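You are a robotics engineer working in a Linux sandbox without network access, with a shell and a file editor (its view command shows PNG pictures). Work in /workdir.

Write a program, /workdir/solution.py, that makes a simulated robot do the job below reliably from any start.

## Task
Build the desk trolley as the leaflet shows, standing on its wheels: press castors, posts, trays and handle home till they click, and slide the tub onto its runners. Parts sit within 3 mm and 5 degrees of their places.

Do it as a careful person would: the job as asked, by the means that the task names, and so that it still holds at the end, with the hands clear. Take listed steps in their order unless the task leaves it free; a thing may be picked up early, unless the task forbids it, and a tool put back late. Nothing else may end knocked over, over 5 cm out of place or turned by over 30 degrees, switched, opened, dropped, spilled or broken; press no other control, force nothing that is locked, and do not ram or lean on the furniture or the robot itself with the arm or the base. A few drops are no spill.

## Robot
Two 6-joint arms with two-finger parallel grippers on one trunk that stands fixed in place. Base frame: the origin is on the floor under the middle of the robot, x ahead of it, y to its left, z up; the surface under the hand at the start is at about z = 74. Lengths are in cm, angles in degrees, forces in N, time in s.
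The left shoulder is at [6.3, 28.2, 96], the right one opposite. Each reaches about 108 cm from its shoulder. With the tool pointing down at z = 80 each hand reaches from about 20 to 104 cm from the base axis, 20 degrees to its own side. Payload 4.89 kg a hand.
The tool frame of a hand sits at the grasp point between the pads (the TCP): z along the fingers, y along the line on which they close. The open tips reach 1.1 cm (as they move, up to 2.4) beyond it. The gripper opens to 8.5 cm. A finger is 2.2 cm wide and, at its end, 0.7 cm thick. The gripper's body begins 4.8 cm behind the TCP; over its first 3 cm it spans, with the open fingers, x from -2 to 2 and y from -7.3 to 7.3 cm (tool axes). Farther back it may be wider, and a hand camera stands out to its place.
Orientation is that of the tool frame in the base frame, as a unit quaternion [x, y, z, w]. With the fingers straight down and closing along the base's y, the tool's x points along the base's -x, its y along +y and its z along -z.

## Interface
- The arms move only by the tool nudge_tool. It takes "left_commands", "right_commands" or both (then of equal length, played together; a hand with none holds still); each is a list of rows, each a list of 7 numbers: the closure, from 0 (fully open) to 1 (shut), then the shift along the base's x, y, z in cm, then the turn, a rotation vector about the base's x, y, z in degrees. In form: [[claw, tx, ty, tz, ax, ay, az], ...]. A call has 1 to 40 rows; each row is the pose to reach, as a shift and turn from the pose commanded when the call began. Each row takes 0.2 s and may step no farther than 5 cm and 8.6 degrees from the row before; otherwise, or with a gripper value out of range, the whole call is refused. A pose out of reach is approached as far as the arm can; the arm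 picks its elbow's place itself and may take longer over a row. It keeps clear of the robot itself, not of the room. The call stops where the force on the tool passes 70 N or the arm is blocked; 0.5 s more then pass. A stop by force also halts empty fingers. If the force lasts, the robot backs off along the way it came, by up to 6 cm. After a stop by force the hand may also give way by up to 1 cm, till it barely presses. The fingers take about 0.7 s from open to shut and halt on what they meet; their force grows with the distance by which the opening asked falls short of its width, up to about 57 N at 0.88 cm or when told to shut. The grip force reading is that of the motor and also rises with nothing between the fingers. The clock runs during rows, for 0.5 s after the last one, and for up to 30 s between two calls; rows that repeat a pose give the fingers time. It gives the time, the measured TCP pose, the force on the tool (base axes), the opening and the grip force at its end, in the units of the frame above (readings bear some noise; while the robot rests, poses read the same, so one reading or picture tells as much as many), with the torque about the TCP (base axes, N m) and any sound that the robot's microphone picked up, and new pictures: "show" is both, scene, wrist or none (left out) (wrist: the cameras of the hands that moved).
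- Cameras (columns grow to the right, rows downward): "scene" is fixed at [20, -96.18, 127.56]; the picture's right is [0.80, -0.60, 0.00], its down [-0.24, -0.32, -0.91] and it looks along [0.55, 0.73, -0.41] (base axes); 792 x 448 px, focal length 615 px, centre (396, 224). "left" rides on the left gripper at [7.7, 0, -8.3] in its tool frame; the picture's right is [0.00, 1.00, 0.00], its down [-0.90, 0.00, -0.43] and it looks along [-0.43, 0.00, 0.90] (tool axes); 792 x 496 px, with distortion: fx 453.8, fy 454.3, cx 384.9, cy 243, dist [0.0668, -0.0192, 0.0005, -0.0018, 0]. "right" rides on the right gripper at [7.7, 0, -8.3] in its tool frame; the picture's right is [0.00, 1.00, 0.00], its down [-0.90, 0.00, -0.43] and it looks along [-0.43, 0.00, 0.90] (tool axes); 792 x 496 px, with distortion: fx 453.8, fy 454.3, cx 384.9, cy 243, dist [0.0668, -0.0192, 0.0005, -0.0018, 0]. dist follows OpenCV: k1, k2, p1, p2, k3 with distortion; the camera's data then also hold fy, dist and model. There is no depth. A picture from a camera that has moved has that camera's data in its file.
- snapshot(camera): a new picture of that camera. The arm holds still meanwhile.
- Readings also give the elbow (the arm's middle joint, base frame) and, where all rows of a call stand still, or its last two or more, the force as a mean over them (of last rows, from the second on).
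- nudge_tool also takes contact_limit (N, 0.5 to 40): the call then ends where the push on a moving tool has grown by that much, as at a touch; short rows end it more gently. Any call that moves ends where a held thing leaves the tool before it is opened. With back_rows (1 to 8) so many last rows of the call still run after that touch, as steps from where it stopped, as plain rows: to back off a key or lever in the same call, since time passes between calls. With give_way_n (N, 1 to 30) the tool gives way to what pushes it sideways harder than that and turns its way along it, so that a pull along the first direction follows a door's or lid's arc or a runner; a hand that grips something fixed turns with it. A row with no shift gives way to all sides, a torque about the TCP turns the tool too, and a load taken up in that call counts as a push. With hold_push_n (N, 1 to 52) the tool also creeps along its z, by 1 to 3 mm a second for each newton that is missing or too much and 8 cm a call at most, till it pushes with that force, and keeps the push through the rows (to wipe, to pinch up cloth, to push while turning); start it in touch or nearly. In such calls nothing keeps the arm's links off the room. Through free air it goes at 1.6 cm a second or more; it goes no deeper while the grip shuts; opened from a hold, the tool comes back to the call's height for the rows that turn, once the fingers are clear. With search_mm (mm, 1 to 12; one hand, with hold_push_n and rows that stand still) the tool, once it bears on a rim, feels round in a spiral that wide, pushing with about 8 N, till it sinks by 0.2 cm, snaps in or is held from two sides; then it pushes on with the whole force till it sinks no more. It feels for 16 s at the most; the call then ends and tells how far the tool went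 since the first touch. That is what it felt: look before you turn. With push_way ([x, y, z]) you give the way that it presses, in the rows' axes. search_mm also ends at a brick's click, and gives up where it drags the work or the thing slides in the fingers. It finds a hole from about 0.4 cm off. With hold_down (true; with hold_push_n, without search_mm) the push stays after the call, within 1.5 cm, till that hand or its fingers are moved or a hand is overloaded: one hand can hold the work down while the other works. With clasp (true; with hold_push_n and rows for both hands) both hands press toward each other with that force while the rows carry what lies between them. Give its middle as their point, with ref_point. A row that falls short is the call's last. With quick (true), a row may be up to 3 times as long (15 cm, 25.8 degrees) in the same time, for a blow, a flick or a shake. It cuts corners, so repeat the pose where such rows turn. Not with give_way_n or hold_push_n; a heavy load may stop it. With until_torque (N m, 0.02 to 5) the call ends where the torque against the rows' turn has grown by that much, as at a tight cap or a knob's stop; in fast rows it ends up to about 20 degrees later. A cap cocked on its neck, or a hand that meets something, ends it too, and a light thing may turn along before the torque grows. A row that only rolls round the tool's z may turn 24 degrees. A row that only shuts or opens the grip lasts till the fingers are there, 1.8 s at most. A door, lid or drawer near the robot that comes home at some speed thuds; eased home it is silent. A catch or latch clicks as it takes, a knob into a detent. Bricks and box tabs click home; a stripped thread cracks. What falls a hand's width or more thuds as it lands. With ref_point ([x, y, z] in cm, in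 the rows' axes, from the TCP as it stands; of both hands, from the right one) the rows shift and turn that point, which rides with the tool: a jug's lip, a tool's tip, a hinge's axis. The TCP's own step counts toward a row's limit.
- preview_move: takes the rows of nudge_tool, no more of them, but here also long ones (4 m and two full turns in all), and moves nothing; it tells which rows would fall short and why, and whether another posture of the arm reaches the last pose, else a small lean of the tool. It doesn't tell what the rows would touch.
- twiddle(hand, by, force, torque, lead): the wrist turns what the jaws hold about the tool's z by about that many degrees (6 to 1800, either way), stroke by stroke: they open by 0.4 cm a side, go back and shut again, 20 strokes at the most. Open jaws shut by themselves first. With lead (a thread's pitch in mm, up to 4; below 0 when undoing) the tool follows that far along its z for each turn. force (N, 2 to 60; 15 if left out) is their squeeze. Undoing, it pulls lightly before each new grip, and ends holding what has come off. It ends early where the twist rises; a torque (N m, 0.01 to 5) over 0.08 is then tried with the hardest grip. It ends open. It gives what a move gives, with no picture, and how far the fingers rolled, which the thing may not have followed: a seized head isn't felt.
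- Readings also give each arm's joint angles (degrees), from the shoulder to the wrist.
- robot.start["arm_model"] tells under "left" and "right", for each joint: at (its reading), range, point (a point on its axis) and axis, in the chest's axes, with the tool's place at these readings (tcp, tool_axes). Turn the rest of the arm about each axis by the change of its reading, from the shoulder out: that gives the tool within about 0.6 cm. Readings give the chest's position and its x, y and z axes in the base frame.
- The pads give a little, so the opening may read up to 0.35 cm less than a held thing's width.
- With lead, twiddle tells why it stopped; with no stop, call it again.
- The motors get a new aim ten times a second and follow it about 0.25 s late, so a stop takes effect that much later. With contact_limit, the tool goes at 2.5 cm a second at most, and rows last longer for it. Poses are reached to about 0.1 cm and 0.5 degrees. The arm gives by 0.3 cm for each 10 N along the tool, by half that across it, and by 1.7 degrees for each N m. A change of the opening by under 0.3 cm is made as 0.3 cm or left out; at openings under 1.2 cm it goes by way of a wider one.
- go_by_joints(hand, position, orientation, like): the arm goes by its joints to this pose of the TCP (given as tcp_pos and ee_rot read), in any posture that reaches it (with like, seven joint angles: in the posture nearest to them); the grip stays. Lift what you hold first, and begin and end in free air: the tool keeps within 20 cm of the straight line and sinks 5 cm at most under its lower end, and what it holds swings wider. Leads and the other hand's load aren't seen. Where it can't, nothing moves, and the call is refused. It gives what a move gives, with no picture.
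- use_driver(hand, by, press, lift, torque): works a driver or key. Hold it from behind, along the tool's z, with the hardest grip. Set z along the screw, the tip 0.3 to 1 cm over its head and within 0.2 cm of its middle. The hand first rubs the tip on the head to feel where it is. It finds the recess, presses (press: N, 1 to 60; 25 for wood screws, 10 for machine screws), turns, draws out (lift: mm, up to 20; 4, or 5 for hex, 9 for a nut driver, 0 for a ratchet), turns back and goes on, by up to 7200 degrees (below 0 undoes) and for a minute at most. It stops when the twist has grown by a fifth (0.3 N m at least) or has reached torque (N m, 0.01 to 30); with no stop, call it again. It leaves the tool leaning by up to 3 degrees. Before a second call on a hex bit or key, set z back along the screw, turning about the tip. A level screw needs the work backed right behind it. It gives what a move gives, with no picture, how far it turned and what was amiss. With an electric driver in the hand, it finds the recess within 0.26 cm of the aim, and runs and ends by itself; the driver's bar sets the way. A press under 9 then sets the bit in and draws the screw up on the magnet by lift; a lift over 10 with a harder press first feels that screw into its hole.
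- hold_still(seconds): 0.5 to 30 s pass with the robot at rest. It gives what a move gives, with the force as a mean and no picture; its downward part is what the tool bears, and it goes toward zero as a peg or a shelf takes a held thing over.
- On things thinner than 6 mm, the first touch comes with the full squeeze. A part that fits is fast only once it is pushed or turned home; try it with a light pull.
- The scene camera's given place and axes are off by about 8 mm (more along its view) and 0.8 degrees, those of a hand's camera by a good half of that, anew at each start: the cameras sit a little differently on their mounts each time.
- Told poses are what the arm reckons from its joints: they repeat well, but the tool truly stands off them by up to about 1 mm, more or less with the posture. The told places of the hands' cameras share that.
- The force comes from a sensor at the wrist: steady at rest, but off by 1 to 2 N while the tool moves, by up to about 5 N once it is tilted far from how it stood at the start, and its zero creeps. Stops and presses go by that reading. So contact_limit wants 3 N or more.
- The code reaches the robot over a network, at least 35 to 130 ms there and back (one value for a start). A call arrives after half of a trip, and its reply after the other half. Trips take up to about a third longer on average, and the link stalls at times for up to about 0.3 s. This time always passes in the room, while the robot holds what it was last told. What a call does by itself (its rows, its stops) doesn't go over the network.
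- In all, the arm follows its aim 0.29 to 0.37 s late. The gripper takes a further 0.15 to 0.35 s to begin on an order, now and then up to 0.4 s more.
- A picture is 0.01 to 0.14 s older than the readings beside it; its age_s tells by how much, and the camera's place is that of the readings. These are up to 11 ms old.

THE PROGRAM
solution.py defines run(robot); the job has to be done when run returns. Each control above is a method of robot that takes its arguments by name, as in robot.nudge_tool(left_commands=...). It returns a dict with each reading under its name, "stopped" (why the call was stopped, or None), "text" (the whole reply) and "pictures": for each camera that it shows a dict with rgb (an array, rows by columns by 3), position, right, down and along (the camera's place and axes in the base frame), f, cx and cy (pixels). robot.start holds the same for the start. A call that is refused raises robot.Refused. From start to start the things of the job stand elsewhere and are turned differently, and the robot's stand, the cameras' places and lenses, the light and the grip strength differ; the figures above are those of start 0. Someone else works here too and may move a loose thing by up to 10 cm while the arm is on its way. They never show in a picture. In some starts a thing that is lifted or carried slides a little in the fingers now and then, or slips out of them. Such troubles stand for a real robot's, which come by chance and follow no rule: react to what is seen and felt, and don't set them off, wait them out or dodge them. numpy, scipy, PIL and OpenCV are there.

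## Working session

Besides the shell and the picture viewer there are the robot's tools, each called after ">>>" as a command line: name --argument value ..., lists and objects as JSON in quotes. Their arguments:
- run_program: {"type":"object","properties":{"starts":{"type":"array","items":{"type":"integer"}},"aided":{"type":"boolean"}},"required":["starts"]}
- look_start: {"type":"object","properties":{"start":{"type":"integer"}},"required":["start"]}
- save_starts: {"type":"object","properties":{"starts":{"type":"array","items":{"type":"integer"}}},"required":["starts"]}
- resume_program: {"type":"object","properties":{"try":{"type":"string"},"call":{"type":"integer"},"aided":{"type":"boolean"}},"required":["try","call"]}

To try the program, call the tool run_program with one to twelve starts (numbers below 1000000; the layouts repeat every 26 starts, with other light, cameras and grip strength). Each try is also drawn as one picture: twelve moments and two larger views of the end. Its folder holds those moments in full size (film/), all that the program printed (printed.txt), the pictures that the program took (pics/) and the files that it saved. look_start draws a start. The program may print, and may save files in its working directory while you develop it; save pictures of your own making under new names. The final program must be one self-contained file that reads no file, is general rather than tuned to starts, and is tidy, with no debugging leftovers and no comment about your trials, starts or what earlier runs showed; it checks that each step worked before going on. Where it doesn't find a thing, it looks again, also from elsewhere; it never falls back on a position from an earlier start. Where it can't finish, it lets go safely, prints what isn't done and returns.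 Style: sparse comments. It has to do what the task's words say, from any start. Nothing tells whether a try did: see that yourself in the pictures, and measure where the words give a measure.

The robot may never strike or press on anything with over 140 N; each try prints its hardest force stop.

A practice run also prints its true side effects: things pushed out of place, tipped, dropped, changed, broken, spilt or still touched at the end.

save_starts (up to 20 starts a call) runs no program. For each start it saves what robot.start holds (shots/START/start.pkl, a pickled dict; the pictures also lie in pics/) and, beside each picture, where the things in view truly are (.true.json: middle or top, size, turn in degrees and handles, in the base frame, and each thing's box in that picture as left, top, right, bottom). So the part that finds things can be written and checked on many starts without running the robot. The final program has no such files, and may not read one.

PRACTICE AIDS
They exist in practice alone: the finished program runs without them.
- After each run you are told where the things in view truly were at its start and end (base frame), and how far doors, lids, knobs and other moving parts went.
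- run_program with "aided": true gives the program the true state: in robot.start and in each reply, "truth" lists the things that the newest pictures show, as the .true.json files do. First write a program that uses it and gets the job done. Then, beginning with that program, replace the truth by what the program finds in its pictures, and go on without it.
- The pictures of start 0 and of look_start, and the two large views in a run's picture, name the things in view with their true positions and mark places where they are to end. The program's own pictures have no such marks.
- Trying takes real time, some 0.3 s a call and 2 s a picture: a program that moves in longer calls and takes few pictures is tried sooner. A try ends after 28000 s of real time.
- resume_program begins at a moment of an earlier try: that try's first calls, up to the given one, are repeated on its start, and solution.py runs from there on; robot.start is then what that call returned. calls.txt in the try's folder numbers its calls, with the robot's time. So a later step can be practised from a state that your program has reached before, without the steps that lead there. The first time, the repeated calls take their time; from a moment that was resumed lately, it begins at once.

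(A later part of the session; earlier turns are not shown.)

View /workdir/tmp/a.png

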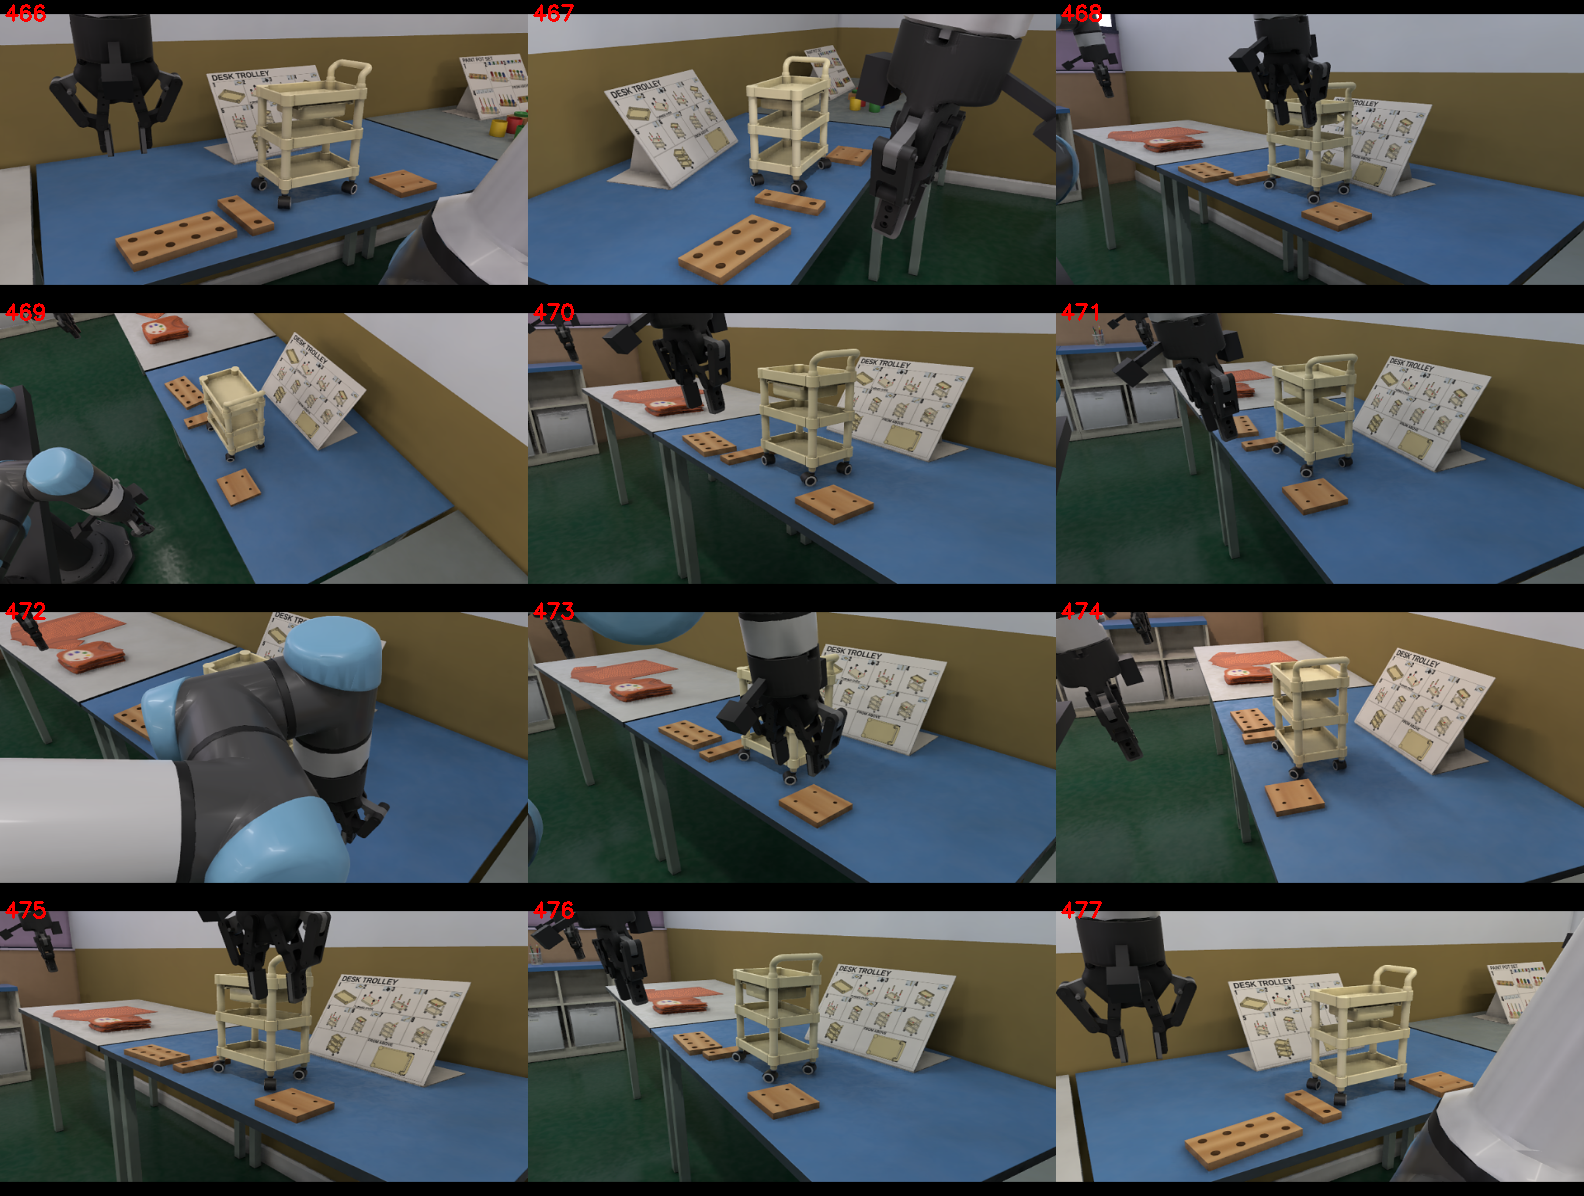

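View /workdir/runs/102_start470/film.png

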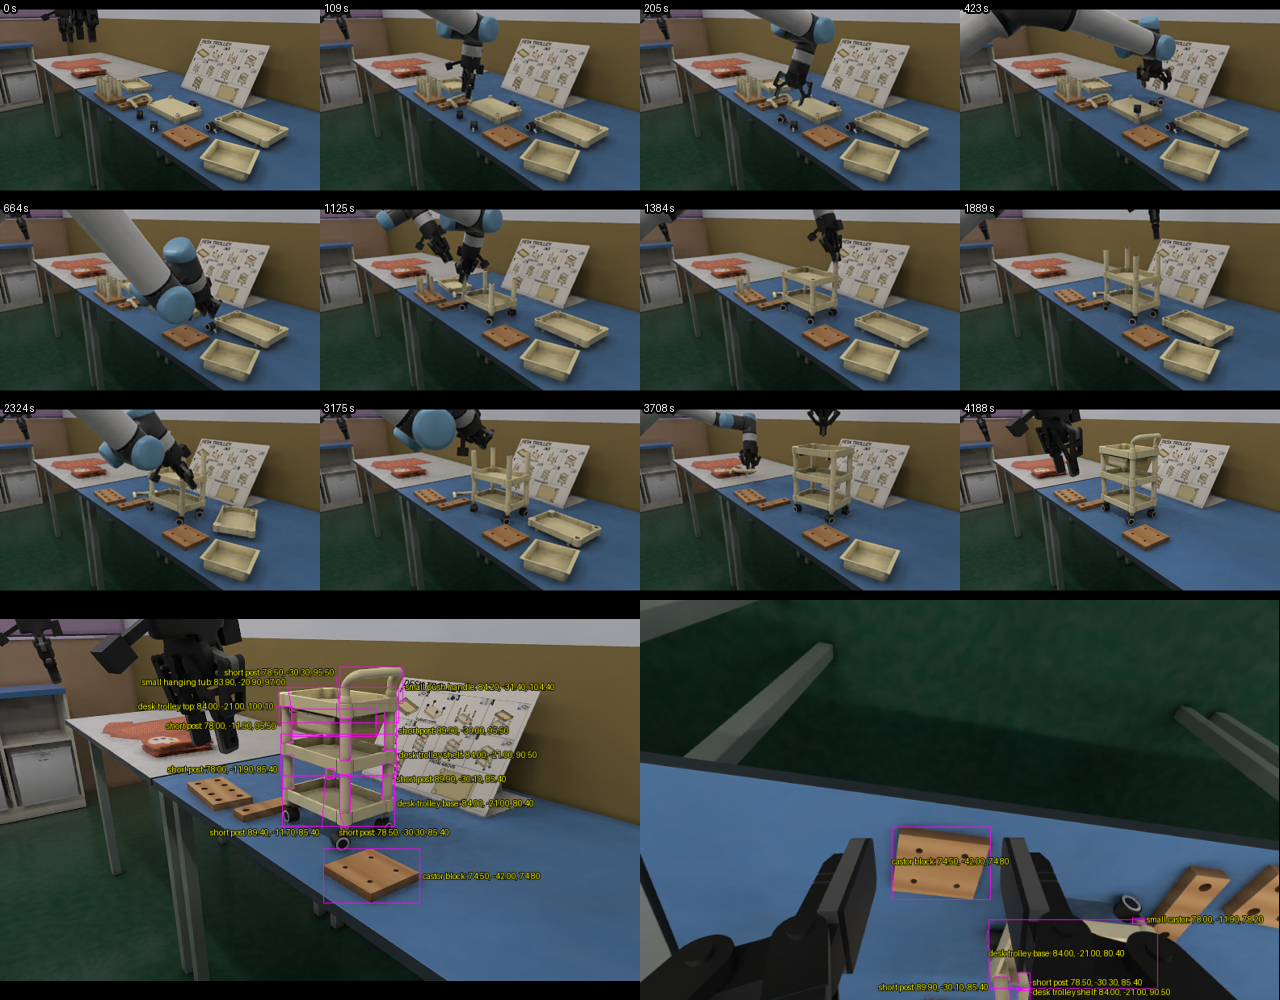

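```bash
cd /workdir && for r in 472 473; do ls runs/102_start$r/pics | grep png | tail -6; ls runs/102_start$r/pics | wc -l; done; head -5 runs/102_start470/calls.txt; wc -l runs/102_start470/calls.txt; ls runs/102_start470/pics | wc -l; grep -n "lie in its seat\|can't be held" src/*.py
```

```text
929_left.png
930_right.png
949_right.png
951_right.png
961_right.png
963_right.png
334
868_left.png
869_right.png
885_right.png
887_right.png
897_right.png
899_right.png
290
1 3.2 s nudge_tool
2 5.5 s nudge_tool
3 5.6 s snapshot
4 7.7 s nudge_tool
5 7.8 s snapshot
2268 runs/102_start470/calls.txt
984
src/j_job.py:267:            raise Trouble(f"the {name} doesn't lie in its seat")
src/j_job.py:361:            raise Trouble("the trolley can't be held")
```

View /workdir/runs/102_start472/film.png

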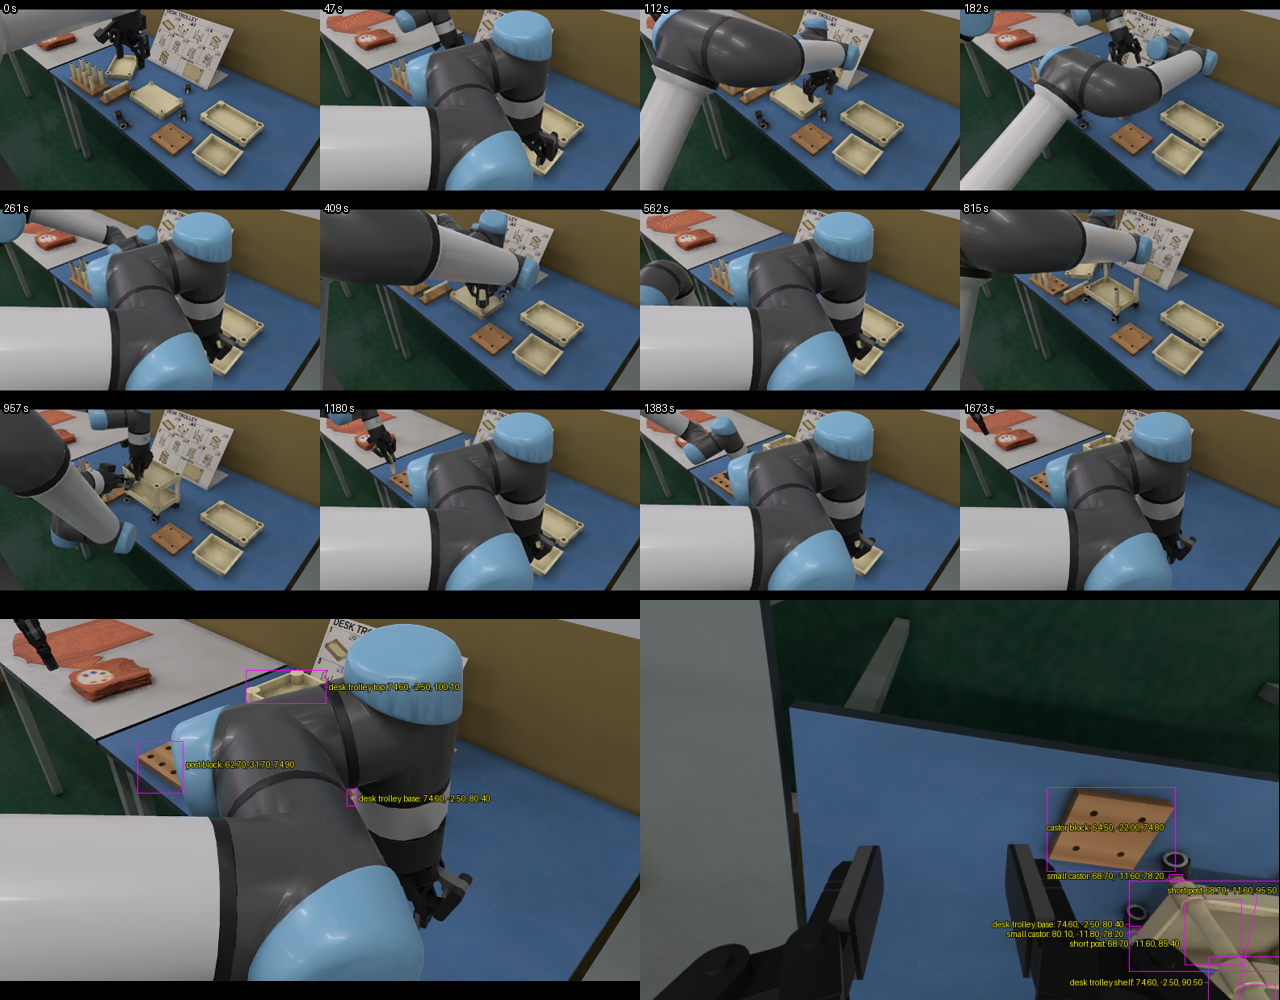

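View /workdir/runs/102_start473/film.png

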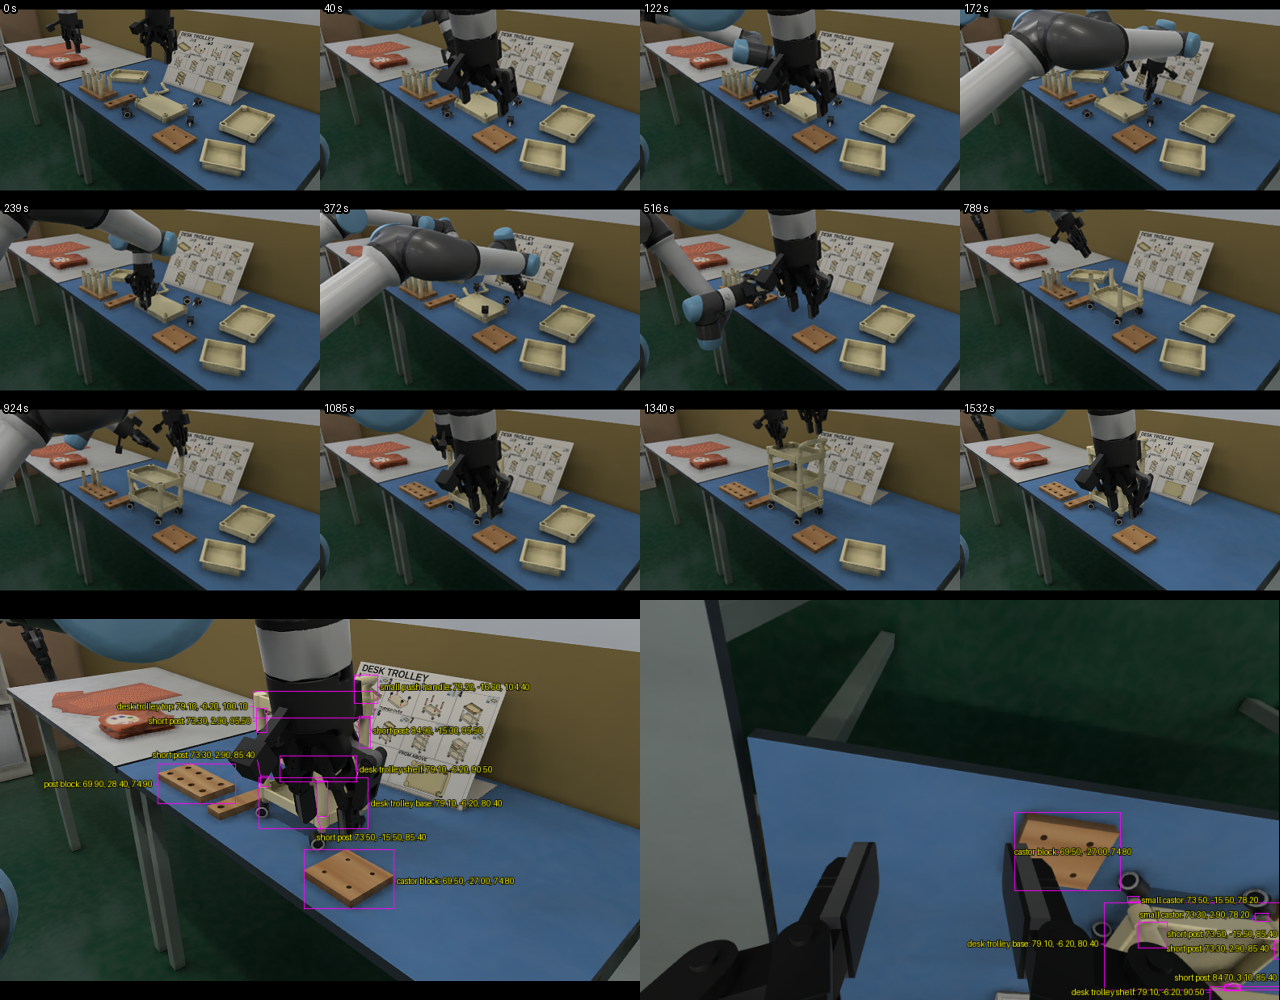

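```bash
cd /workdir && sed -n 1,380p src/j_job.py
```

```text
# ---------------------------------------------------------------- the job

HARDEST, UNHELD = 52, 33
DEPTH = 1.1
TOP = pose(None, 2 * TIER * Z)
HANDLE_SEAT = shifted(TOP, (CORNERS[0, 0], 0, RIM))
TUB_HOME = shifted(TOP, -(TUB_HANGS + TUB_RIM) * Z)
BAR_GRASPS = bar_grasps((0, 15, -15, 30, -30, 45, -45), (0, 20, -20, 35, -35), (0, 1.5, -1.5), (1.0, 1.7))
END_GRASPS = wall_grasps((WALL / 2 - WALL_X, 0, 2 * TIER + 1.4), X)


def holding_grasps(side):
    """For the hand that steadies the trolley: by a long wall of its top, by its end or by its handle."""
    walls = [grasp for x in (0, 2.5, -2.5, 5, -5)
             for grasp in wall_grasps((x, side[1] * (WALL_Y - WALL / 2), 2 * TIER + 1.4), Y, abs(x) / 25)]
    bar = [Grasp(HANDLE_SEAT @ grasp.T, grasp.width, grasp.opening, grasp.cost + 0.6) for grasp in BAR_GRASPS]
    return walls + END_GRASPS + bar


def grasps_away_from(seat):
    """By the walls of the tray that has this seat at a corner."""
    return [Grasp(shifted(grasp.T, (seat[2, 3] - RIM) * Z), WALL, grasp.opening, grasp.cost)
            for grasp in GRASPS["shelf"] if math.dist(grasp.T[:2, 3], seat[:2, 3]) > 12]


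def both_ways(seat):
    return [(0.0, seat @ flat(0, 0, 0, yaw)) for yaw in (0, 180)]


class Builder(Handler):
    """Puts the trolley together. A seat is a part's pose in the trolley's axes, once it is home."""

    def __init__(self, robot):
        super().__init__(robot)
        self.without_posts = self.trolley.shape
        self.tub, self.tub_off = None, 0.0
        self.unloaded = np.zeros(3)

    def goals(self, seats):
        return [(cost, self.trolley.T @ seat) for cost, seat in seats]

    def fetch(self, name, seats, grasps=None, avoid=()):
        """Takes up a loose part so that it can go into one of the seats; gives the arm and that seat."""
        if not self.parts(name):
            raise Trouble(f"no {name} is in view")
        plan_for = lambda thing, *skip: self.choose(thing, grasps or GRASPS[name], self.goals(seats), None, avoid, skip)
        effort = lambda thing: (plan_for(thing) or Plan(100 - bool(self.any_grasp(thing)))).cost
        strays = [thing for thing in self.parts(name) if name == "post" and not racked(thing) and not self.whim]
        thing = min(strays or self.parts(name),
                    key=lambda thing: effort(thing) + math.dist(thing.middle, self.trolley.middle) / 40)
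        for _ in range(6):
            self.inspect(thing)
            plan = plan_for(thing)
            if plan:
                self.pick(plan.arm, thing, plan.grasp)
                if plan.grasp.swings:
                    plan.arm.hold, plan.arm.swing = inv(plan.hold), -19.0
                return plan.arm, seats[plan.goal][1]
            plan = self.any_grasp(thing)
            if not plan:
                self.make_room(thing)
                continue
            self.pick(plan.arm, thing, plan.grasp)
            if name == "handle":
                if not self.choose(thing, grasps, self.goals(seats), [self.other(plan.arm)], held=True):
                    plan = self.hand_over(plan.arm, GRASPS[name])
                plan = self.hand_over(plan.arm, grasps, self.goals(seats))
                return plan.arm, seats[plan.goal][1]
            self.put_aside(plan.arm, serves=lambda T: getattr(plan_for(new_part(name, T), thing), "cost", np.inf) < 4)
        raise Trouble(f"the {name} can't be gripped as it has to be")

    def any_grasp(self, thing, skip=(), extra=()):
        """A grasp with which the thing can also be put down again."""
        apron = Thing("apron", Shape().box((-8, -99, -1), (0, 99, 0), 0), pose(None, (self.table.edge, 0, TABLE)))
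        return self.choose(thing, GRASPS[thing.name], extra=[apron, *extra], skip=skip)

    def make_room(self, thing):
        """Moves the thing, or a neighbour that keeps the fingers from it."""
        if thing.name == "post" and abs(thing.T[2, 2]) < 0.18 and self.coax(thing):
            return
        gap = lambda other, T: room_for(other, [T], [thing], 9)[0]
        near = [other for other in self.parts() + [self.trolley] * (not self.upright) if other is not thing]
        near = sorted(near, key=lambda other: gap(other, other.T))[:3]
        zone = Thing("zone", Shape().box(thing.bounds[0] - 1.5, thing.bounds[1] + 1.5), thing.T)
        for skip in [[other] for other in near] + [near[:2], near]:
            freed = lambda *moved: getattr(self.any_grasp(thing, skip, moved), "cost", np.inf) < 3
            for other in skip if freed() else ():
                if other is self.trolley:
                    return self.drag(self.way_off(thing))
                if self.any_grasp(other):
                    return self.clear_away(other, zone, lambda T: freed(new_part(other.name, T)))
        now = gap(self.trolley, self.trolley.T)
        farther = lambda T: gap(self.trolley, T) > now + 2.5
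        if not (self.upright and thing.middle[2] < TABLE + 4 and self.move_trolley(farther)):
            raise Trouble(f"the {thing.name} can't be gripped where it lies")

    def coax(self, post):
        """Slides or rolls a lying post toward where it can be gripped; tells whether it found a way."""
        along = unit(post.T[:3, 2] * (1, 1, 0))
        rolls, slides = ([(far, k * way) for far in fars for k in (1, -1)]
                         for fars, way in (((1.5, 3), np.cross(Z, along)), ((2, 4, 6, 9), along)))
        for far, way in rolls + slides:
            path = straight(post.T, shifted(post.T, far * way), 0.5)
            moved = new_part("post", path[-1])
            free = room_for(post, [shifted(T, 0.3 * Z) for T in path[1:]], self.things[1:]).min() > -0.25
            if free and moved.middle[0] > self.table.edge + 3 and self.any_grasp(moved, [post]):
                rolling = abs(way @ along) < 0.5
                stroke = straight(post.T, shifted(post.T, 1.8 * way), 0.3) if rolling else path
                if self.rub(post, rubs(post, way), stroke):
                    post.T = shifted(post.T, -0.9 * way * rolling)
                    return True
        return False

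    def clear_away(self, part, zone, serves=None):
        self.inspect(part)
        plan = self.any_grasp(part)
        if not plan:
            raise Trouble(f"the {part.name} is in the way")
        self.pick(plan.arm, part, plan.grasp)
        self.put_aside(plan.arm, [zone], serves)

    def tool_for(self, arm, seat):
        return self.trolley.T @ seat @ inv(arm.hold)

    def bring(self, arm, seat, offset, spots=(0.3 * Z,)):
        """Holds the load off its seat by offset, with the load and the trolley measured there."""
        self.travel(arm, shifted(self.tool_for(arm, seat), offset + 1.2 * unit(offset)))
        for _ in range(3):
            before = self.tool_for(arm, seat)
            self.measure(arm, (self.trolley.T @ seat)[:3, 3] + spots, 1 if arm.load.name in ("castor", "post") else 2)
            far, bent = apart(before, self.tool_for(arm, seat))
            if far > 2.5 or bent > 12:
                self.travel(arm, shifted(self.tool_for(arm, seat), offset + 1.2 * unit(offset)))
            elif not self.settle(arm, shifted(self.tool_for(arm, seat), offset), 5):
                break
            elif far < 0.5 and bent < 3:
                return
        raise Trouble(f"the {arm.load.name} didn't come to its place")

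    def insert(self, arm, seat):
        """Lowers the load into its seat as far as it goes freely; gives the tool's pose for when it is home."""
        for _ in range(4):
            self.bring(arm, seat, (DEPTH + 1.0) * Z)
            self.make_way(arm, [shifted(self.tool_for(arm, seat), -2 * Z)])
            self.unloaded, self.snapped = arm.force, False
            if (self.thread if arm.grasp.swings else self.probe)(arm, seat):
                return self.tool_for(arm, seat)
            self.shift(arm, 1.5 * Z)
            wedged = (arm.force - self.unloaded)[2] < -1.4
            if wedged:
                self.slide(arm, shifted(self.tool_for(arm, seat), 0.15 * Z), 0.3, 12)
                return self.tool_for(arm, seat)
        raise Trouble(f"the {arm.load.name} doesn't go into its place")

    def thread(self, arm, seat):
        """Sets the tip of a hanging castor in its hole, then brings the stem upright."""
        goal, home = self.tool_for(arm, seat), self.trolley.T @ seat
        tip = apply(home @ about_axle(arm.swing), -STEM * Z) - apply(home, -STEM * Z)
        self.settle(arm, shifted(goal, (DEPTH + 0.4) * Z - tip))
        for by in ((DEPTH - 0.2) * Z - tip, (DEPTH - 0.4) * Z, 0.15 * Z):
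            if not self.slide(arm, shifted(goal, by), 0.3, 5):
                break
        return arm.T[2, 3] - goal[2, 3] < 0.5

    def probe(self, arm, seat):
        """Dips the load into its seat; where it meets the rim, again a little aside. Wide parts get less push."""
        goal, first = self.tool_for(arm, seat), self.random.uniform(0, 360)
        low, step = (0.3, 0.14) if arm.load.name == "post" else (0.65, 0.09)
        for aside in [0 * X] + [turn(Z, first + 60 * k) @ (step * X) for k in range(6)]:
            over, dipped = (shifted(goal, aside + height * Z) for height in (DEPTH + 0.45, low))
            up = shifted(arm.aim, max(over[2, 3] - arm.aim[2, 3], 0) * Z)
            self.follow(arm, [up, up, over, over, *straight(over, dipped, 0.2), dipped], contact_limit=20)
            if arm.T[2, 3] - goal[2, 3] < 0.9:
                if arm.load.name == "post":
                    return True
                self.slide(arm, shifted(goal, aside + 0.15 * Z), 0.2, 8)
                if arm.T[2, 3] - goal[2, 3] < 0.36:
                    return True
        return False

    def press(self, arm, floor, way=-Z, most=HARDEST):
        """Pushes on step by step till a click is heard, but not below floor; tells whether it was."""
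        for _ in range(14):
            if self.snapped or (arm.force - self.unloaded)[2] > most or arm.T[2, 3] < floor:
                break
            self.shift(arm, 0.35 * way)
        self.relax(arm)
        return self.snapped

    def bear_on(self, arm, force):
        for _ in range(8):
            push = (arm.force - self.unloaded)[2]
            if push < force:
                self.shift(arm, -0.25 * Z if push > 2 else -0.4 * Z)

    def brace(self, thing, grasps, holds):
        """Steadies the trolley with one hand; gives the plan for the other hand's grasp on a seated part."""
        work, width = lambda T: [T, backed(T, 6)], grasps[0].opening
        can_hold = lambda arm, T: self.hold_for(self.other(arm), holds, work(T), width)
        plan = self.choose(thing, [grasp for grasp in grasps if grasp.cost < 0.7], suits=can_hold)
        if plan:
            place = inv(self.trolley.T) @ thing.T
            self.steady(self.other(plan.arm), holds, work(thing.T @ plan.grasp.T), width)
            thing.T = self.trolley.T @ place
        return plan

    def point_at(self, thing, point, holds=None):
        """Brings the shut fingertips over a point of a part; with holds, the other hand steadies the trolley."""
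        tips = touches(point, 0.0)
        plan = holds and self.brace(thing, tips, holds) or self.choose(thing, tips)
        if not plan:
            raise Trouble(f"the {thing.name} can't be reached to press it")
        self.approach(plan.arm, thing, plan.grasp, [0.2, 0.2, 0.05, 0.1, 0.1, 1])
        self.unloaded, self.snapped = plan.arm.force, False
        return plan.arm

    def hands_off(self, arm):
        self.shift(arm, 6 * Z)
        if self.other(arm).grasp:
            self.let_go(self.other(arm))

    def poke(self, thing, point, holds=None):
        """Presses a seated part home with the fingertips."""
        arm = self.point_at(thing, point, holds)
        done = self.press(arm, arm.T[2, 3] - 1.6)
        self.hands_off(arm)
        if not done:
            raise Trouble(f"the {thing.name} didn't click home")

    def attach(self, thing, seat):
        shape = Shape().add(self.trolley.shape, np.zeros(3))
        if thing.name == "castor":
            shape.add(SWIVEL, seat[:3, 3] - SWIVEL.rods[0][1])
            self.wheel_seats.append(seat)
        else:
            shape.add(thing.shape, seat[:3, 3])
        if thing.name == "top":
            self.trolley.T = self.trolley.T @ pose(seat[:3, :3])
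        if thing.name != "post":
            self.without_posts = shape
        self.trolley.reshape(shape)
        self.things.remove(thing)
        self.wanted[thing.name] -= 1

    def seated(self, name, seats):
        """The part that lies loose in one of the seats, and that seat."""
        marks = {"handle": CORNERS[:2] * Y, "post": [0 * Z, 4 * Z]}.get(name, CORNERS)
        play = 1.15 if name in ("handle", "post") else 0.8
        for thing, (_, seat) in itertools.product(self.parts(name), seats):
            if np.linalg.norm(apply(thing.T, marks) - apply(self.trolley.T @ seat, marks), axis=1).max() < play:
                return thing, seat

    def lay_in(self, name, seats, grasps=None):
        """Lays a part into one of the seats, and looks whether it lies there."""
        arm, seat = self.fetch(name, seats, grasps)
        thing = arm.load
        self.insert(arm, seat)
        self.relax(arm)
        self.let_go(arm)
        P = apply(thing.T, thing.core[::1 + len(thing.core) // 12])
        views = [self.watch(self.other(arm), P, thing)]
        views.append(self.watch(arm, P, thing, [views[0].eye]))
        self.trolley.T = self.levelled(self.trolley.T)
        fits = register(views, [thing.fit([0.3, 0.3, 0.3, 4, 4, 2]), self.trolley.fit(STANDING)])
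        thing.T, self.trolley.T = (fit.T for fit in fits)
        if min(fit.score for fit in fits) < TRUSTED or not self.seated(name, seats):
            raise Trouble(f"the {name} doesn't lie in its seat")
        return thing, seat

    def mount_castor(self, corner):
        outward = heading(np.sign(corner))
        seats = [(abs(by) / 60, flat(*corner[:2], -STUB, outward + by) @ UPSIDE_DOWN) for by in range(-165, 181, 15)]
        arm, seat = self.fetch("castor", seats)
        for _ in range(3):
            goal = self.insert(arm, seat)
            if self.press(arm, goal[2, 3] - 0.35):
                castor = arm.load
                self.let_go(arm)
                return self.attach(castor, seat)
            self.shift(arm, 3 * Z)
        raise Trouble("the castor didn't click home")

    def draw_out(self, post, seat):
        """Pulls a wedged post out of its socket; gives the arm that has it."""
        self.examine(post)
        post.T = pose(frame(post.T[:3, 2], (self.trolley.T @ seat)[:3, 1]), post.T[:3, 3])
        plan = self.brace(post, POST_GRASPS, grasps_away_from(seat))
        if plan:
            self.pick(plan.arm, post, plan.grasp)
            self.let_go(self.other(plan.arm))
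            return plan.arm

    def mount_post(self, corner, tier):
        """Unless it is held, the trolley tips under a hard push, or under any if a wheel has turned inward."""
        seats = [(0.0, flat(*corner[:2], tier * TIER + RIM, spin)) for spin in range(0, 360, 15)]
        post, seat = self.seated("post", seats) or (None, None)
        arm, seat = (self.whim and self.draw_out(post, seat), seat) if post else self.fetch("post", seats, POST_GRASPS)
        done = False
        if arm:
            post, goal = arm.load, self.insert(arm, seat)
            done = self.press(arm, np.inf if self.rolled else goal[2, 3] - 0.5, most=UNHELD)
            self.let_go(arm)
            post.T = self.trolley.T @ seat
        if not done:
            self.poke(post, POST * Z, grasps_away_from(seat))
        self.attach(post, seat)

    def leaning_posts(self):
        """The seats of the open posts whose tops stand off their places, each with how far."""
        seats = [self.deck @ pose(None, corner + RIM * Z) for corner in CORNERS]
        P = np.vstack([apply(self.trolley.T @ seat, [0 * Z, POST * Z]) for seat in seats])
        arm, views = self.nearer(self.trolley), []
        for _ in range(3):
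            views.append(self.watch(arm, P, self.trolley, [view.eye for view in views], (52, 64, 75), (29, 34)))
        self.find_trolley(views)
        below = Fit(self.without_posts, self.trolley.T, STANDING)
        posts = [Fit(SHAPES["post"], self.trolley.T @ seat, [0.03, 0.03, 0.05, 2, 2, 0.01]) for seat in seats]
        adjust(views, [below, *posts], ((8, False),) + CLOSE + FINE, loosened(views[1:]))
        leans = [apply(inv(below.T @ seat) @ post.T, POST * Z) * (1, 1, 0) for seat, post in zip(seats, posts)]
        return [(seat, lean) for seat, lean, post in zip(seats, leans, posts)
                if post.score > TRUSTED and np.linalg.norm(lean) > 0.14]

    def right_posts(self):
        """Posts have play in their sockets: draws the leaning ones upright, so that a tray fits over all four."""
        for _ in range(3):
            askew = self.leaning_posts()
            if not askew:
                break
            for seat, lean in askew:
                arm = self.point_at(self.trolley, apply(seat, POST * Z + lean), grasps_away_from(seat))
                self.bear_on(arm, 5)
                self.shift(arm, -self.trolley.T[:3, :3] @ lean)
                self.bear_on(arm, 20)
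                self.relax(arm)
                self.hands_off(arm)

    def mount_tray(self, name, tier):
        seats = both_ways(pose(None, tier * TIER * Z))
        if name == "top":
            seats = [(2.0 * ((self.trolley.T @ seat)[1, 0] > 0), seat) for _, seat in seats]
        if not self.seated(name, seats):
            for tray in self.parts(name):
                if room_for(tray, [tray.T], [self.trolley])[0] < 0 and self.any_grasp(tray):
                    self.clear_away(tray, self.trolley)
            self.right_posts()
        tray, seat = self.seated(name, seats) or self.lay_in(name, seats)
        self.poke(tray, FLOOR * Z)
        self.attach(tray, seat)

    def hold_for(self, arm, grasps, work, width):
        """A grasp on the trolley that keeps clear of the poses in which the other hand is going to work."""
        worker = self.other(arm)
        avoid = [thing for T in work for thing in worker.things(T, width)]
        clear = lambda arm, T: self.clearance(worker, work, arm.things(T, 0.7), width, anyway=True).min() > 0.5
        return self.choose(self.trolley, grasps, arms=[arm], extra=avoid, suits=clear)

    def steady(self, arm, grasps, work, width):
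        """Takes hold of the trolley for the other hand's work, and follows how that shifts it."""
        plan = self.hold_for(arm, grasps, work, width)
        if not plan:
            raise Trouble("the trolley can't be held")
        seen = lambda: adjust([self.look(arm)], [self.trolley.fit(LYING)], FINE,
                              others=bodies(self.things, self.trolley)).T
        measured = self.trolley.T
        self.approach(arm, self.trolley, plan.grasp, STANDING)
        self.trolley.T = before = seen()
        self.close(arm, self.trolley, plan.grasp)
        self.trolley.T = seen() @ inv(before) @ (measured if apart(measured, before)[0] < 0.6 else before)

    def mount_handle(self):
        seats = [(0.0, HANDLE_SEAT)]
        handle, seat = self.seated("handle", seats) or self.lay_in("handle", seats, BAR_GRASPS)
        outward = self.trolley.T[:3, 0]
        arm = self.left if outward[1] > 0 else self.right
        for inward in (0.4, 0.25, 0.55):
            plan = self.choose(handle, bar_grasps((0, 15), (10, 0, -10, 25), (0,), (1.0,)), arms=[arm])
            if not plan:
                break
            if not self.other(arm).grasp:
                self.steady(self.other(arm), END_GRASPS, [handle.T @ plan.grasp.T], 3.4)
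```

```bash
cd /workdir && sed -n 380,720p src/j_job.py
```

```text
                self.steady(self.other(arm), END_GRASPS, [handle.T @ plan.grasp.T], 3.4)
            self.seize(arm, handle, plan.grasp, [0.3, 0.3, 0.1, 2, 2, 1])
            self.unloaded, self.snapped = arm.force, False
            start = arm.aim
            done = self.press(arm, arm.T[2, 3] - 1.0, -Z - inward * outward)
            self.slide(arm, start)
            self.let_go(arm)
            if done:
                self.let_go(self.other(arm))
                return self.attach(handle, seat)
        raise Trouble("the handle didn't click home")

    def enter(self, arm, seat, out):
        """Slides the tub's flange into the runners, one corner ahead for more play; tells whether they bear it."""
        goal, axes = self.tool_for(arm, seat), self.trolley.T[:3, :3]
        square = shifted(goal, 7.2 * axes @ out)
        skew = swung(square, turn(Z, -5 * out[1]), apply(self.trolley.T, 6.6 * X + 6.2 * out))
        stops = [shifted(T, axes @ (x * X - depth * out)) for T, x, depth in
                 ((skew, -0.25, -1.1), (skew, -0.25, 0.55), (skew, 0.2, 0.55), (square, 0.2, 0.6), (square, 0, 1.2))]
        self.settle(arm, stops[0], 5)
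        if not (all(self.slide(arm, T, 0.25, 4) for T in stops[1:]) and self.slide(arm, goal, 0.8, 8)):
            return False
        self.pause()
        self.unloaded = arm.force
        for _ in range(5):
            self.shift(arm, -0.2 * Z)
            self.pause()
            if (arm.force - self.unloaded)[2] > 1.2:
                return self.slide(arm, shifted(goal, -0.3 * Z))
        self.slide(arm, goal)
        return False

    def hang_tub(self):
        """Slides the tub onto its runners as far as the fingers can hold it."""
        out = Y * -np.sign(self.trolley.T[0, 1])
        away = lambda by: by * self.trolley.T[:3, :3] @ out
        seats = both_ways(shifted(TUB_HOME, 5.2 * out + 0.25 * Z))
        plan = self.choose(self.trolley, holding_grasps(-out), arms=[self.left])
        avoid = [Thing(thing.name, thing.shape, shifted(thing.T, away(by) - 3 * Y)) for by in (0, -10)
                 for thing in (self.left.things(self.trolley.T @ plan.grasp.T, 3.0) if plan else ())]
        if not self.choose(new_part("tub", np.eye(4)), GRASPS["tub"], self.goals(seats), None, avoid, held=True):
            avoid = ()
        arm, seat = self.fetch("tub", seats, avoid=avoid)
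        tub, holder = arm.load, self.other(arm)
        grip = arm.T[:3, 3] + 1.2 * arm.T[:3, 2]
        arm.hold = inv(arm.T) @ swung(tub.T, turn(np.cross(Z, tub.middle - grip), TUB_SAG), grip)
        mouth = [x * self.trolley.T[:3, 0] + away(2) + z * Z for x in (-9, 9) for z in (-5, 5)]
        for _ in range(5):
            self.bring(arm, seat, away(9.0), mouth)
            before = self.seen_hold(arm)
            self.steady(holder, holding_grasps(-out), [self.tool_for(arm, seat), arm.T], 3.0)
            hold = self.seen_hold(arm) @ inv(before) @ arm.hold
            far, bent = apart(hold, arm.hold)
            if far < 0.35 and bent < 1.2:
                arm.hold = hold
                if self.enter(arm, seat, out):
                    break
                self.shift(arm, away(9.5 - (arm.T - self.tool_for(arm, seat))[:3, 3] @ away(1)), 1.0)
            self.let_go(holder)
        else:
            raise Trouble("the tub doesn't go onto its runners")
        arm.grasp = Grasp(arm.grasp.T, WALL, 1.8)
        self.let_go(arm)
        self.tub, self.tub_off = tub, 5.2 * out[1]
        tub.name = "hanging tub"

    def locate_tub(self, arm):
        """Finds how far the tub hangs from the middle of its runners."""
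        tub, views = self.tub, []
        tub.T = self.trolley.T @ shifted(TUB_HOME, self.tub_off * Y)
        front = -5.9 * np.sign(tub.T[0, 1])
        P, ahead = apply(tub.T, [(x, front, z) for x in (-5.9, 5.9) for z in (0.5, 3.3)]), apply(tub.T, 6 * front * Y)
        for _ in range(2):
            views.append(self.watch(arm, P, tub, [ahead] + [view.eye for view in views], (64, 75, 84), (24, 30, 36)))
        self.trolley.T = refit(views, self.trolley.fit(STANDING), [tub.body]).T
        tub.T = self.trolley.T @ shifted(TUB_HOME, self.tub_off * Y)
        sliding = Fit(tub_shape(0.1), tub.T, [0.03, 0.5, 0.03, 0.1, 0.1, 0.2], axes=tub.T[:3, :3])
        fits = register(views, [sliding, self.trolley.fit(STANDING)], pinned=0)
        if min(fit.score for fit in fits) < TRUSTED:
            raise Trouble("the tub doesn't hang on its runners")
        tub.T, self.trolley.T = (fit.T for fit in fits)
        self.tub_off = (inv(self.trolley.T) @ tub.T)[1, 3]

    def push_tub(self):
        """Pushes the tub to the middle of its runners with the fingertips, while the other hand holds the trolley."""
        free = [arm for arm in self.arms if not arm.grasp]
        arm = min(free, key=lambda arm: math.dist(arm.T[:3, 3], self.tub.middle))
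        for _ in range(5):
            self.locate_tub(arm)
            if abs(self.tub_off) < 0.26:
                return
            way = -np.sign(self.tub_off) * Y
            along = self.trolley.T[:3, :3] @ way
            for tool in nudges(way):
                end = self.trolley.T @ shifted(TUB_HOME, -0.05 * way) @ tool
                start = shifted(end, -(abs(self.tub_off) + 2.5) * along)
                if self.clearance(arm, straight(start, end, 1.0), self.around(arm, [self.tub]), 4.5).min() > 0.2:
                    break
            else:
                raise Trouble("the tub can't be reached to push it")
            if not self.other(arm).grasp:
                self.steady(self.other(arm), holding_grasps(way), [start, end], 4.5)
            self.spread(arm, 4.5)
            self.travel(arm, start)
            self.settle(arm, start)
            self.slide(arm, end, 0.4, 8)
            self.pause()
            self.tub_off = -way[1] * min((end - arm.T)[:3, 3] @ along + 0.05, abs(self.tub_off))
            self.tub.T = self.trolley.T @ shifted(TUB_HOME, self.tub_off * Y)
            self.shift(arm, -4 * along, 2.0)
        raise Trouble("the tub is not in the middle of its runners")

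    def mount_tub(self):
        if self.tub and self.parts("tub"):  # it has dropped off its runners
            self.things.remove(self.tub)
            self.tub = None
        if not self.tub:
            self.hang_tub()
        self.push_tub()
        self.wanted["tub"] = 0

    def sites(self, depths, yaws=(0, 10, -10, 20, -20)):
        """Places for the trolley to stand on, so far from the table's edge; the first depth is the best."""
        y = self.trolley.T[1, 3]
        sites = [(abs(dx - depths[0]) / 5 + abs(dy) / 20 + abs(yaw) / 25,
                  flat(self.table.edge + dx, y + dy, TABLE + WHEELS_HIGH, end + yaw))
                 for dx in depths for dy in (0, -3, 3, -6, 6, -10, 10) for yaw in yaws for end in (90, -90)]
        room = room_for(self.trolley, [T for _, T in sites], self.things[1:], 4)
        return [(cost + (4 - gap) / 3, T) for (cost, T), gap in zip(sites, room) if gap > 0.8]

    def way_off(self, thing):
        """A short free way for the base that takes it off the thing."""
        start, others, ways = self.trolley.T, self.things[1:], []
        least = min(room_for(self.trolley, [start], others)[0], 0.5) - 0.05
        for far, way in itertools.product((2, 3.5, 5, 7), range(0, 360, 15)):
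            path = straight(start, shifted(start, turn(Z, way) @ (far * X)), 1.0)
            if path[-1][0, 3] > self.table.edge + 10 and room_for(self.trolley, path, others, 1).min() > least:
                gaps = [room_for(self.trolley, path[-1:], things, 4)[0] for things in ([thing], self.parts())]
                ways.append((gaps[0] + gaps[1] / 2 - far / 10, path))
        if not ways:
            raise Trouble("the base is hemmed in")
        return max(ways, key=lambda way: way[0])[1]

    def way_to_edge(self, things):
        """The freest way for the base to where it overhangs the table's edge."""
        start, ways = self.trolley.T, []
        for dy, first in itertools.product((0, 1, -1, 2, -2, 4, -4, 6, -6, 9, -9), (0, 0.5, 1)):
            via, end = shifted(start, first * dy * Y), shifted(start, (self.table.edge + 3.2 - start[0, 3], dy, 0))
            path = [T for a, b in ((start, via), (via, end)) for T in straight(a, b, 1.0)]
            ways.append((min(room_for(self.trolley, path[1:], things).min(), 1.5) - abs(dy) / 40, path))
        return max(ways, key=lambda way: way[0])

    def rub(self, thing, grasps, path):
        """Draws a thing along the path under the fingertips; gives the arm, if one can reach it."""
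        plan = self.choose(thing, grasps, [(0.0, path[-1])])
        if not plan:
            return None
        arm = plan.arm
        self.approach(arm, thing, plan.grasp, STANDING)
        self.unloaded = arm.force
        self.bear_on(arm, 7)
        hold = inv(thing.T) @ arm.aim
        self.follow(arm, [shifted(T, (thing.T - T)[2, 3] * Z) @ hold for T in path + path[-1:]])
        thing.T = arm.aim @ inv(hold)
        self.shift(arm, 2 * Z)
        self.slide(arm, backed(arm.aim, 5))
        return arm

    def drag(self, path):
        """Moves the upturned base."""
        arm = self.rub(self.trolley, touches(np.zeros(3), 6.0, Z), path)
        if not arm:
            raise Trouble("the base can't be reached to move it")
        self.locate_trolley(arm)

    def clear_way(self):
        """Clears the base's way to the table's edge and, if it can, what the trolley is going to stand in front of."""
        path = self.way_to_edge(self.holders + self.parts(*LARGE))[1]
        y = path[-1][1, 3]
        lane = Thing("lane", Shape().box((0, -13, 0), (60, 13, 9)), pose(None, (self.table.edge, y, TABLE)))
        for part in self.parts():
            blocks = apart(path[0], path[-1])[0] > 2 and room_for(self.trolley, path, [part]).min() < 0.8
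            if blocks and not self.any_grasp(part):
                self.make_room(part)
            if blocks or lane.distance(part.middle[None])[0] < 0 and self.any_grasp(part):
                self.clear_away(part, lane)

    def find_in_hand(self, arm):
        """Where the base hangs, level, in the hand."""
        base, views, high = self.trolley, [], self.trolley.T[2, 3] - TABLE
        for _ in range(3):
            with contextlib.suppress(Trouble):
                views.append(self.watch(self.other(arm), apply(base.T, CORNERS), base, [view.eye for view in views],
                                        (15, 28, 40), (36, 42, 48)))
                spots = find_rectangles(views, (20.9, 13.9), high + 2.2, (CREAM,), 3, self.parts(*LARGE))
                spots = [shifted(T, high * Z) for T in spots if math.dist(T[:2, 3], arm.T[:2, 3]) < 14]
                fit = best_fit(views, base, [base.T, *spots], [0.6, 0.6, 0.3, 2, 2, 4], bodies(self.things, base))
                if fit.score > TRUSTED + 0.1:
                    return min((fit.T @ flat(0, 0, 0, yaw) for yaw in (0, 180)), key=lambda T: apart(T, base.T)[1])
        return base.T

    def flip(self, arm, site):
        """Turns the held base over; gives the site for it, which is another one if it has slid along the pads."""
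        inland = shifted(arm.aim, (9, 0, 5))
        if self.route(arm, inland, self.around(arm))[0]:
            self.travel(arm, inland)
        self.travel(arm, shifted(site @ inv(arm.hold), 10 * Z))
        T = self.find_in_hand(arm)
        far, bent = apart(T, self.trolley.T)
        if far < 0.8 and bent < 4:
            return site
        self.trolley.T, arm.hold = T, inv(arm.T) @ T
        sites = self.sites((13, 12, 11, 10))
        plan = sites and self.choose(self.trolley, [grasp_of(arm)], sites, [arm], held=True)
        return sites[plan.goal][1] if plan else site

    def carry_base(self, grasps, sites):
        plan = sites and self.choose(self.trolley, grasps, sites)
        if plan:
            arm, site = plan.arm, sites[plan.goal][1]
            self.pick(arm, self.trolley, plan.grasp)
            self.set_down(arm, site if self.upright else self.flip(arm, site))
            self.locate_trolley(arm)
        return plan

    def move_trolley(self, serves=None):
        """Lifts the trolley by its highest tray to a good site, or to the best one that serves."""
        sites = [(cost, T) for cost, T in self.sites((19, 17, 21, 15.5, 23) if serves else (19, 17, 21))
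                 if apart(T, self.trolley.T)[1] < 100 and (not serves or serves(T))]
        grasps = [Grasp(self.deck @ grasp.T, WALL, grasp.opening, grasp.cost) for grasp in GRASPS["shelf"]]
        return self.carry_base(grasps, sites)

    def mind_trolley(self):
        """Brings the trolley back if it stands too near the table's edge, too far from it, or askew."""
        depth, askew = self.trolley.T[0, 3] - self.table.edge, wrap(heading(self.trolley.T[:3, 0]) - 90, 180)
        if self.upright and not (15 < depth < 24 and abs(askew) < 30):
            self.move_trolley()

    def carry_anyhow(self):
        """Stands the base on its wheels by any grasp, and turned any way."""
        return self.carry_base(GRASPS["base"], self.sites((13, 11, 15), range(-90, 90, 15)))

    def free_base(self):
        """Takes the base off what it has dropped on."""
        base = self.trolley
        if self.upright and self.move_trolley() or self.carry_anyhow():
            return
        prop = min(self.holders + self.parts(), key=lambda thing: room_for(base, [base.T], [thing], 9)[0])
        if not self.any_grasp(base):
            return self.drag(self.way_off(prop))
        self.clear_away(base, prop)
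        self.locate_trolley(self.nearer(base))

    def turn_over(self):
        """Stands the base on its wheels, well back from the table's edge."""
        for _ in range(6):
            if self.propped:
                self.free_base()
            elif self.upright:
                return self.mind_trolley()
            else:
                self.clear_way()
                at_edge = self.trolley.T[0, 3] < self.table.edge + 4.5
                if not (self.carry_base(base_grasps(), self.sites((13, 12, 11))) or at_edge and self.carry_anyhow()):
                    self.drag(self.way_to_edge(self.things[1:])[1])
        raise Trouble("the base can't be turned over")

    def recover(self):
        """Frees the hands, and looks at everything afresh."""
        self.upset = True
        for arm in self.arms:
            if arm.grasp and not arm.load:
                self.let_go(arm)
        for arm in self.arms:
            if arm.load:
                views, corners = [], apply(self.trolley.T, CORNERS)
                with contextlib.suppress(Trouble):
                    for _ in range(3):
                        views.append(self.watch(self.other(arm), corners, self.trolley, [view.eye for view in views],
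                                                (20, 35, 50), (42, 48)))
                    self.find_trolley(views)
                self.put_aside(arm)
        if self.calibrated:
            self.take_stock(self.sweep())
            if not any(room_for(part, [part.T], [self.trolley])[0] < 0 for part in self.parts("hanging tub", *KIT)):
                self.mind_trolley()

    def persist(self, step, *args):
        for tries in range(7):
            self.whim = max(tries - 1, 0)
            try:
                if tries:
                    self.recover()
                return step(*args)
            except Trouble as trouble:
                print(trouble)
        raise Trouble("giving up")

    def far_first(self):
        return sorted(CORNERS, key=lambda corner: -math.dist(apply(self.trolley.T, corner), self.left.shoulder))

    def build(self):
        self.persist(self.calibrate)
        for corner in self.far_first():
            self.persist(self.mount_castor, corner)
        self.persist(self.turn_over)
        for tier, tray in enumerate(("shelf", "top")):
            for corner in self.far_first():
                self.persist(self.mount_post, corner, tier)
            self.persist(self.mount_tray, tray, tier + 1)
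        self.persist(self.mount_handle)
        self.persist(self.mount_tub)

    def withdraw(self):
        """Lets go of everything, and takes the hands away."""
        for arm in sorted(self.arms, key=lambda arm: arm.load is None):
            try:
                if arm.load:
                    self.put_aside(arm)
            except Trouble:
                self.slide(arm, shifted(arm.aim, (TABLE - arm.load.corners()[:, 2].min()) * Z), 0.5, 5)
            if arm.grasp:
                self.let_go(arm)
        for arm in self.arms:
            with contextlib.suppress(Trouble):
                self.park(arm)

    def undone(self):
        return [f"{count} x {name}" for name, count in self.wanted.items() if count]


def run(robot):
    builder = Builder(robot)
    try:
        builder.build()
    except Trouble:
        print("Not done:", ", ".join(builder.undone()))
    else:
        print("The trolley is built.")
    with contextlib.suppress(Trouble):
        builder.withdraw()
```

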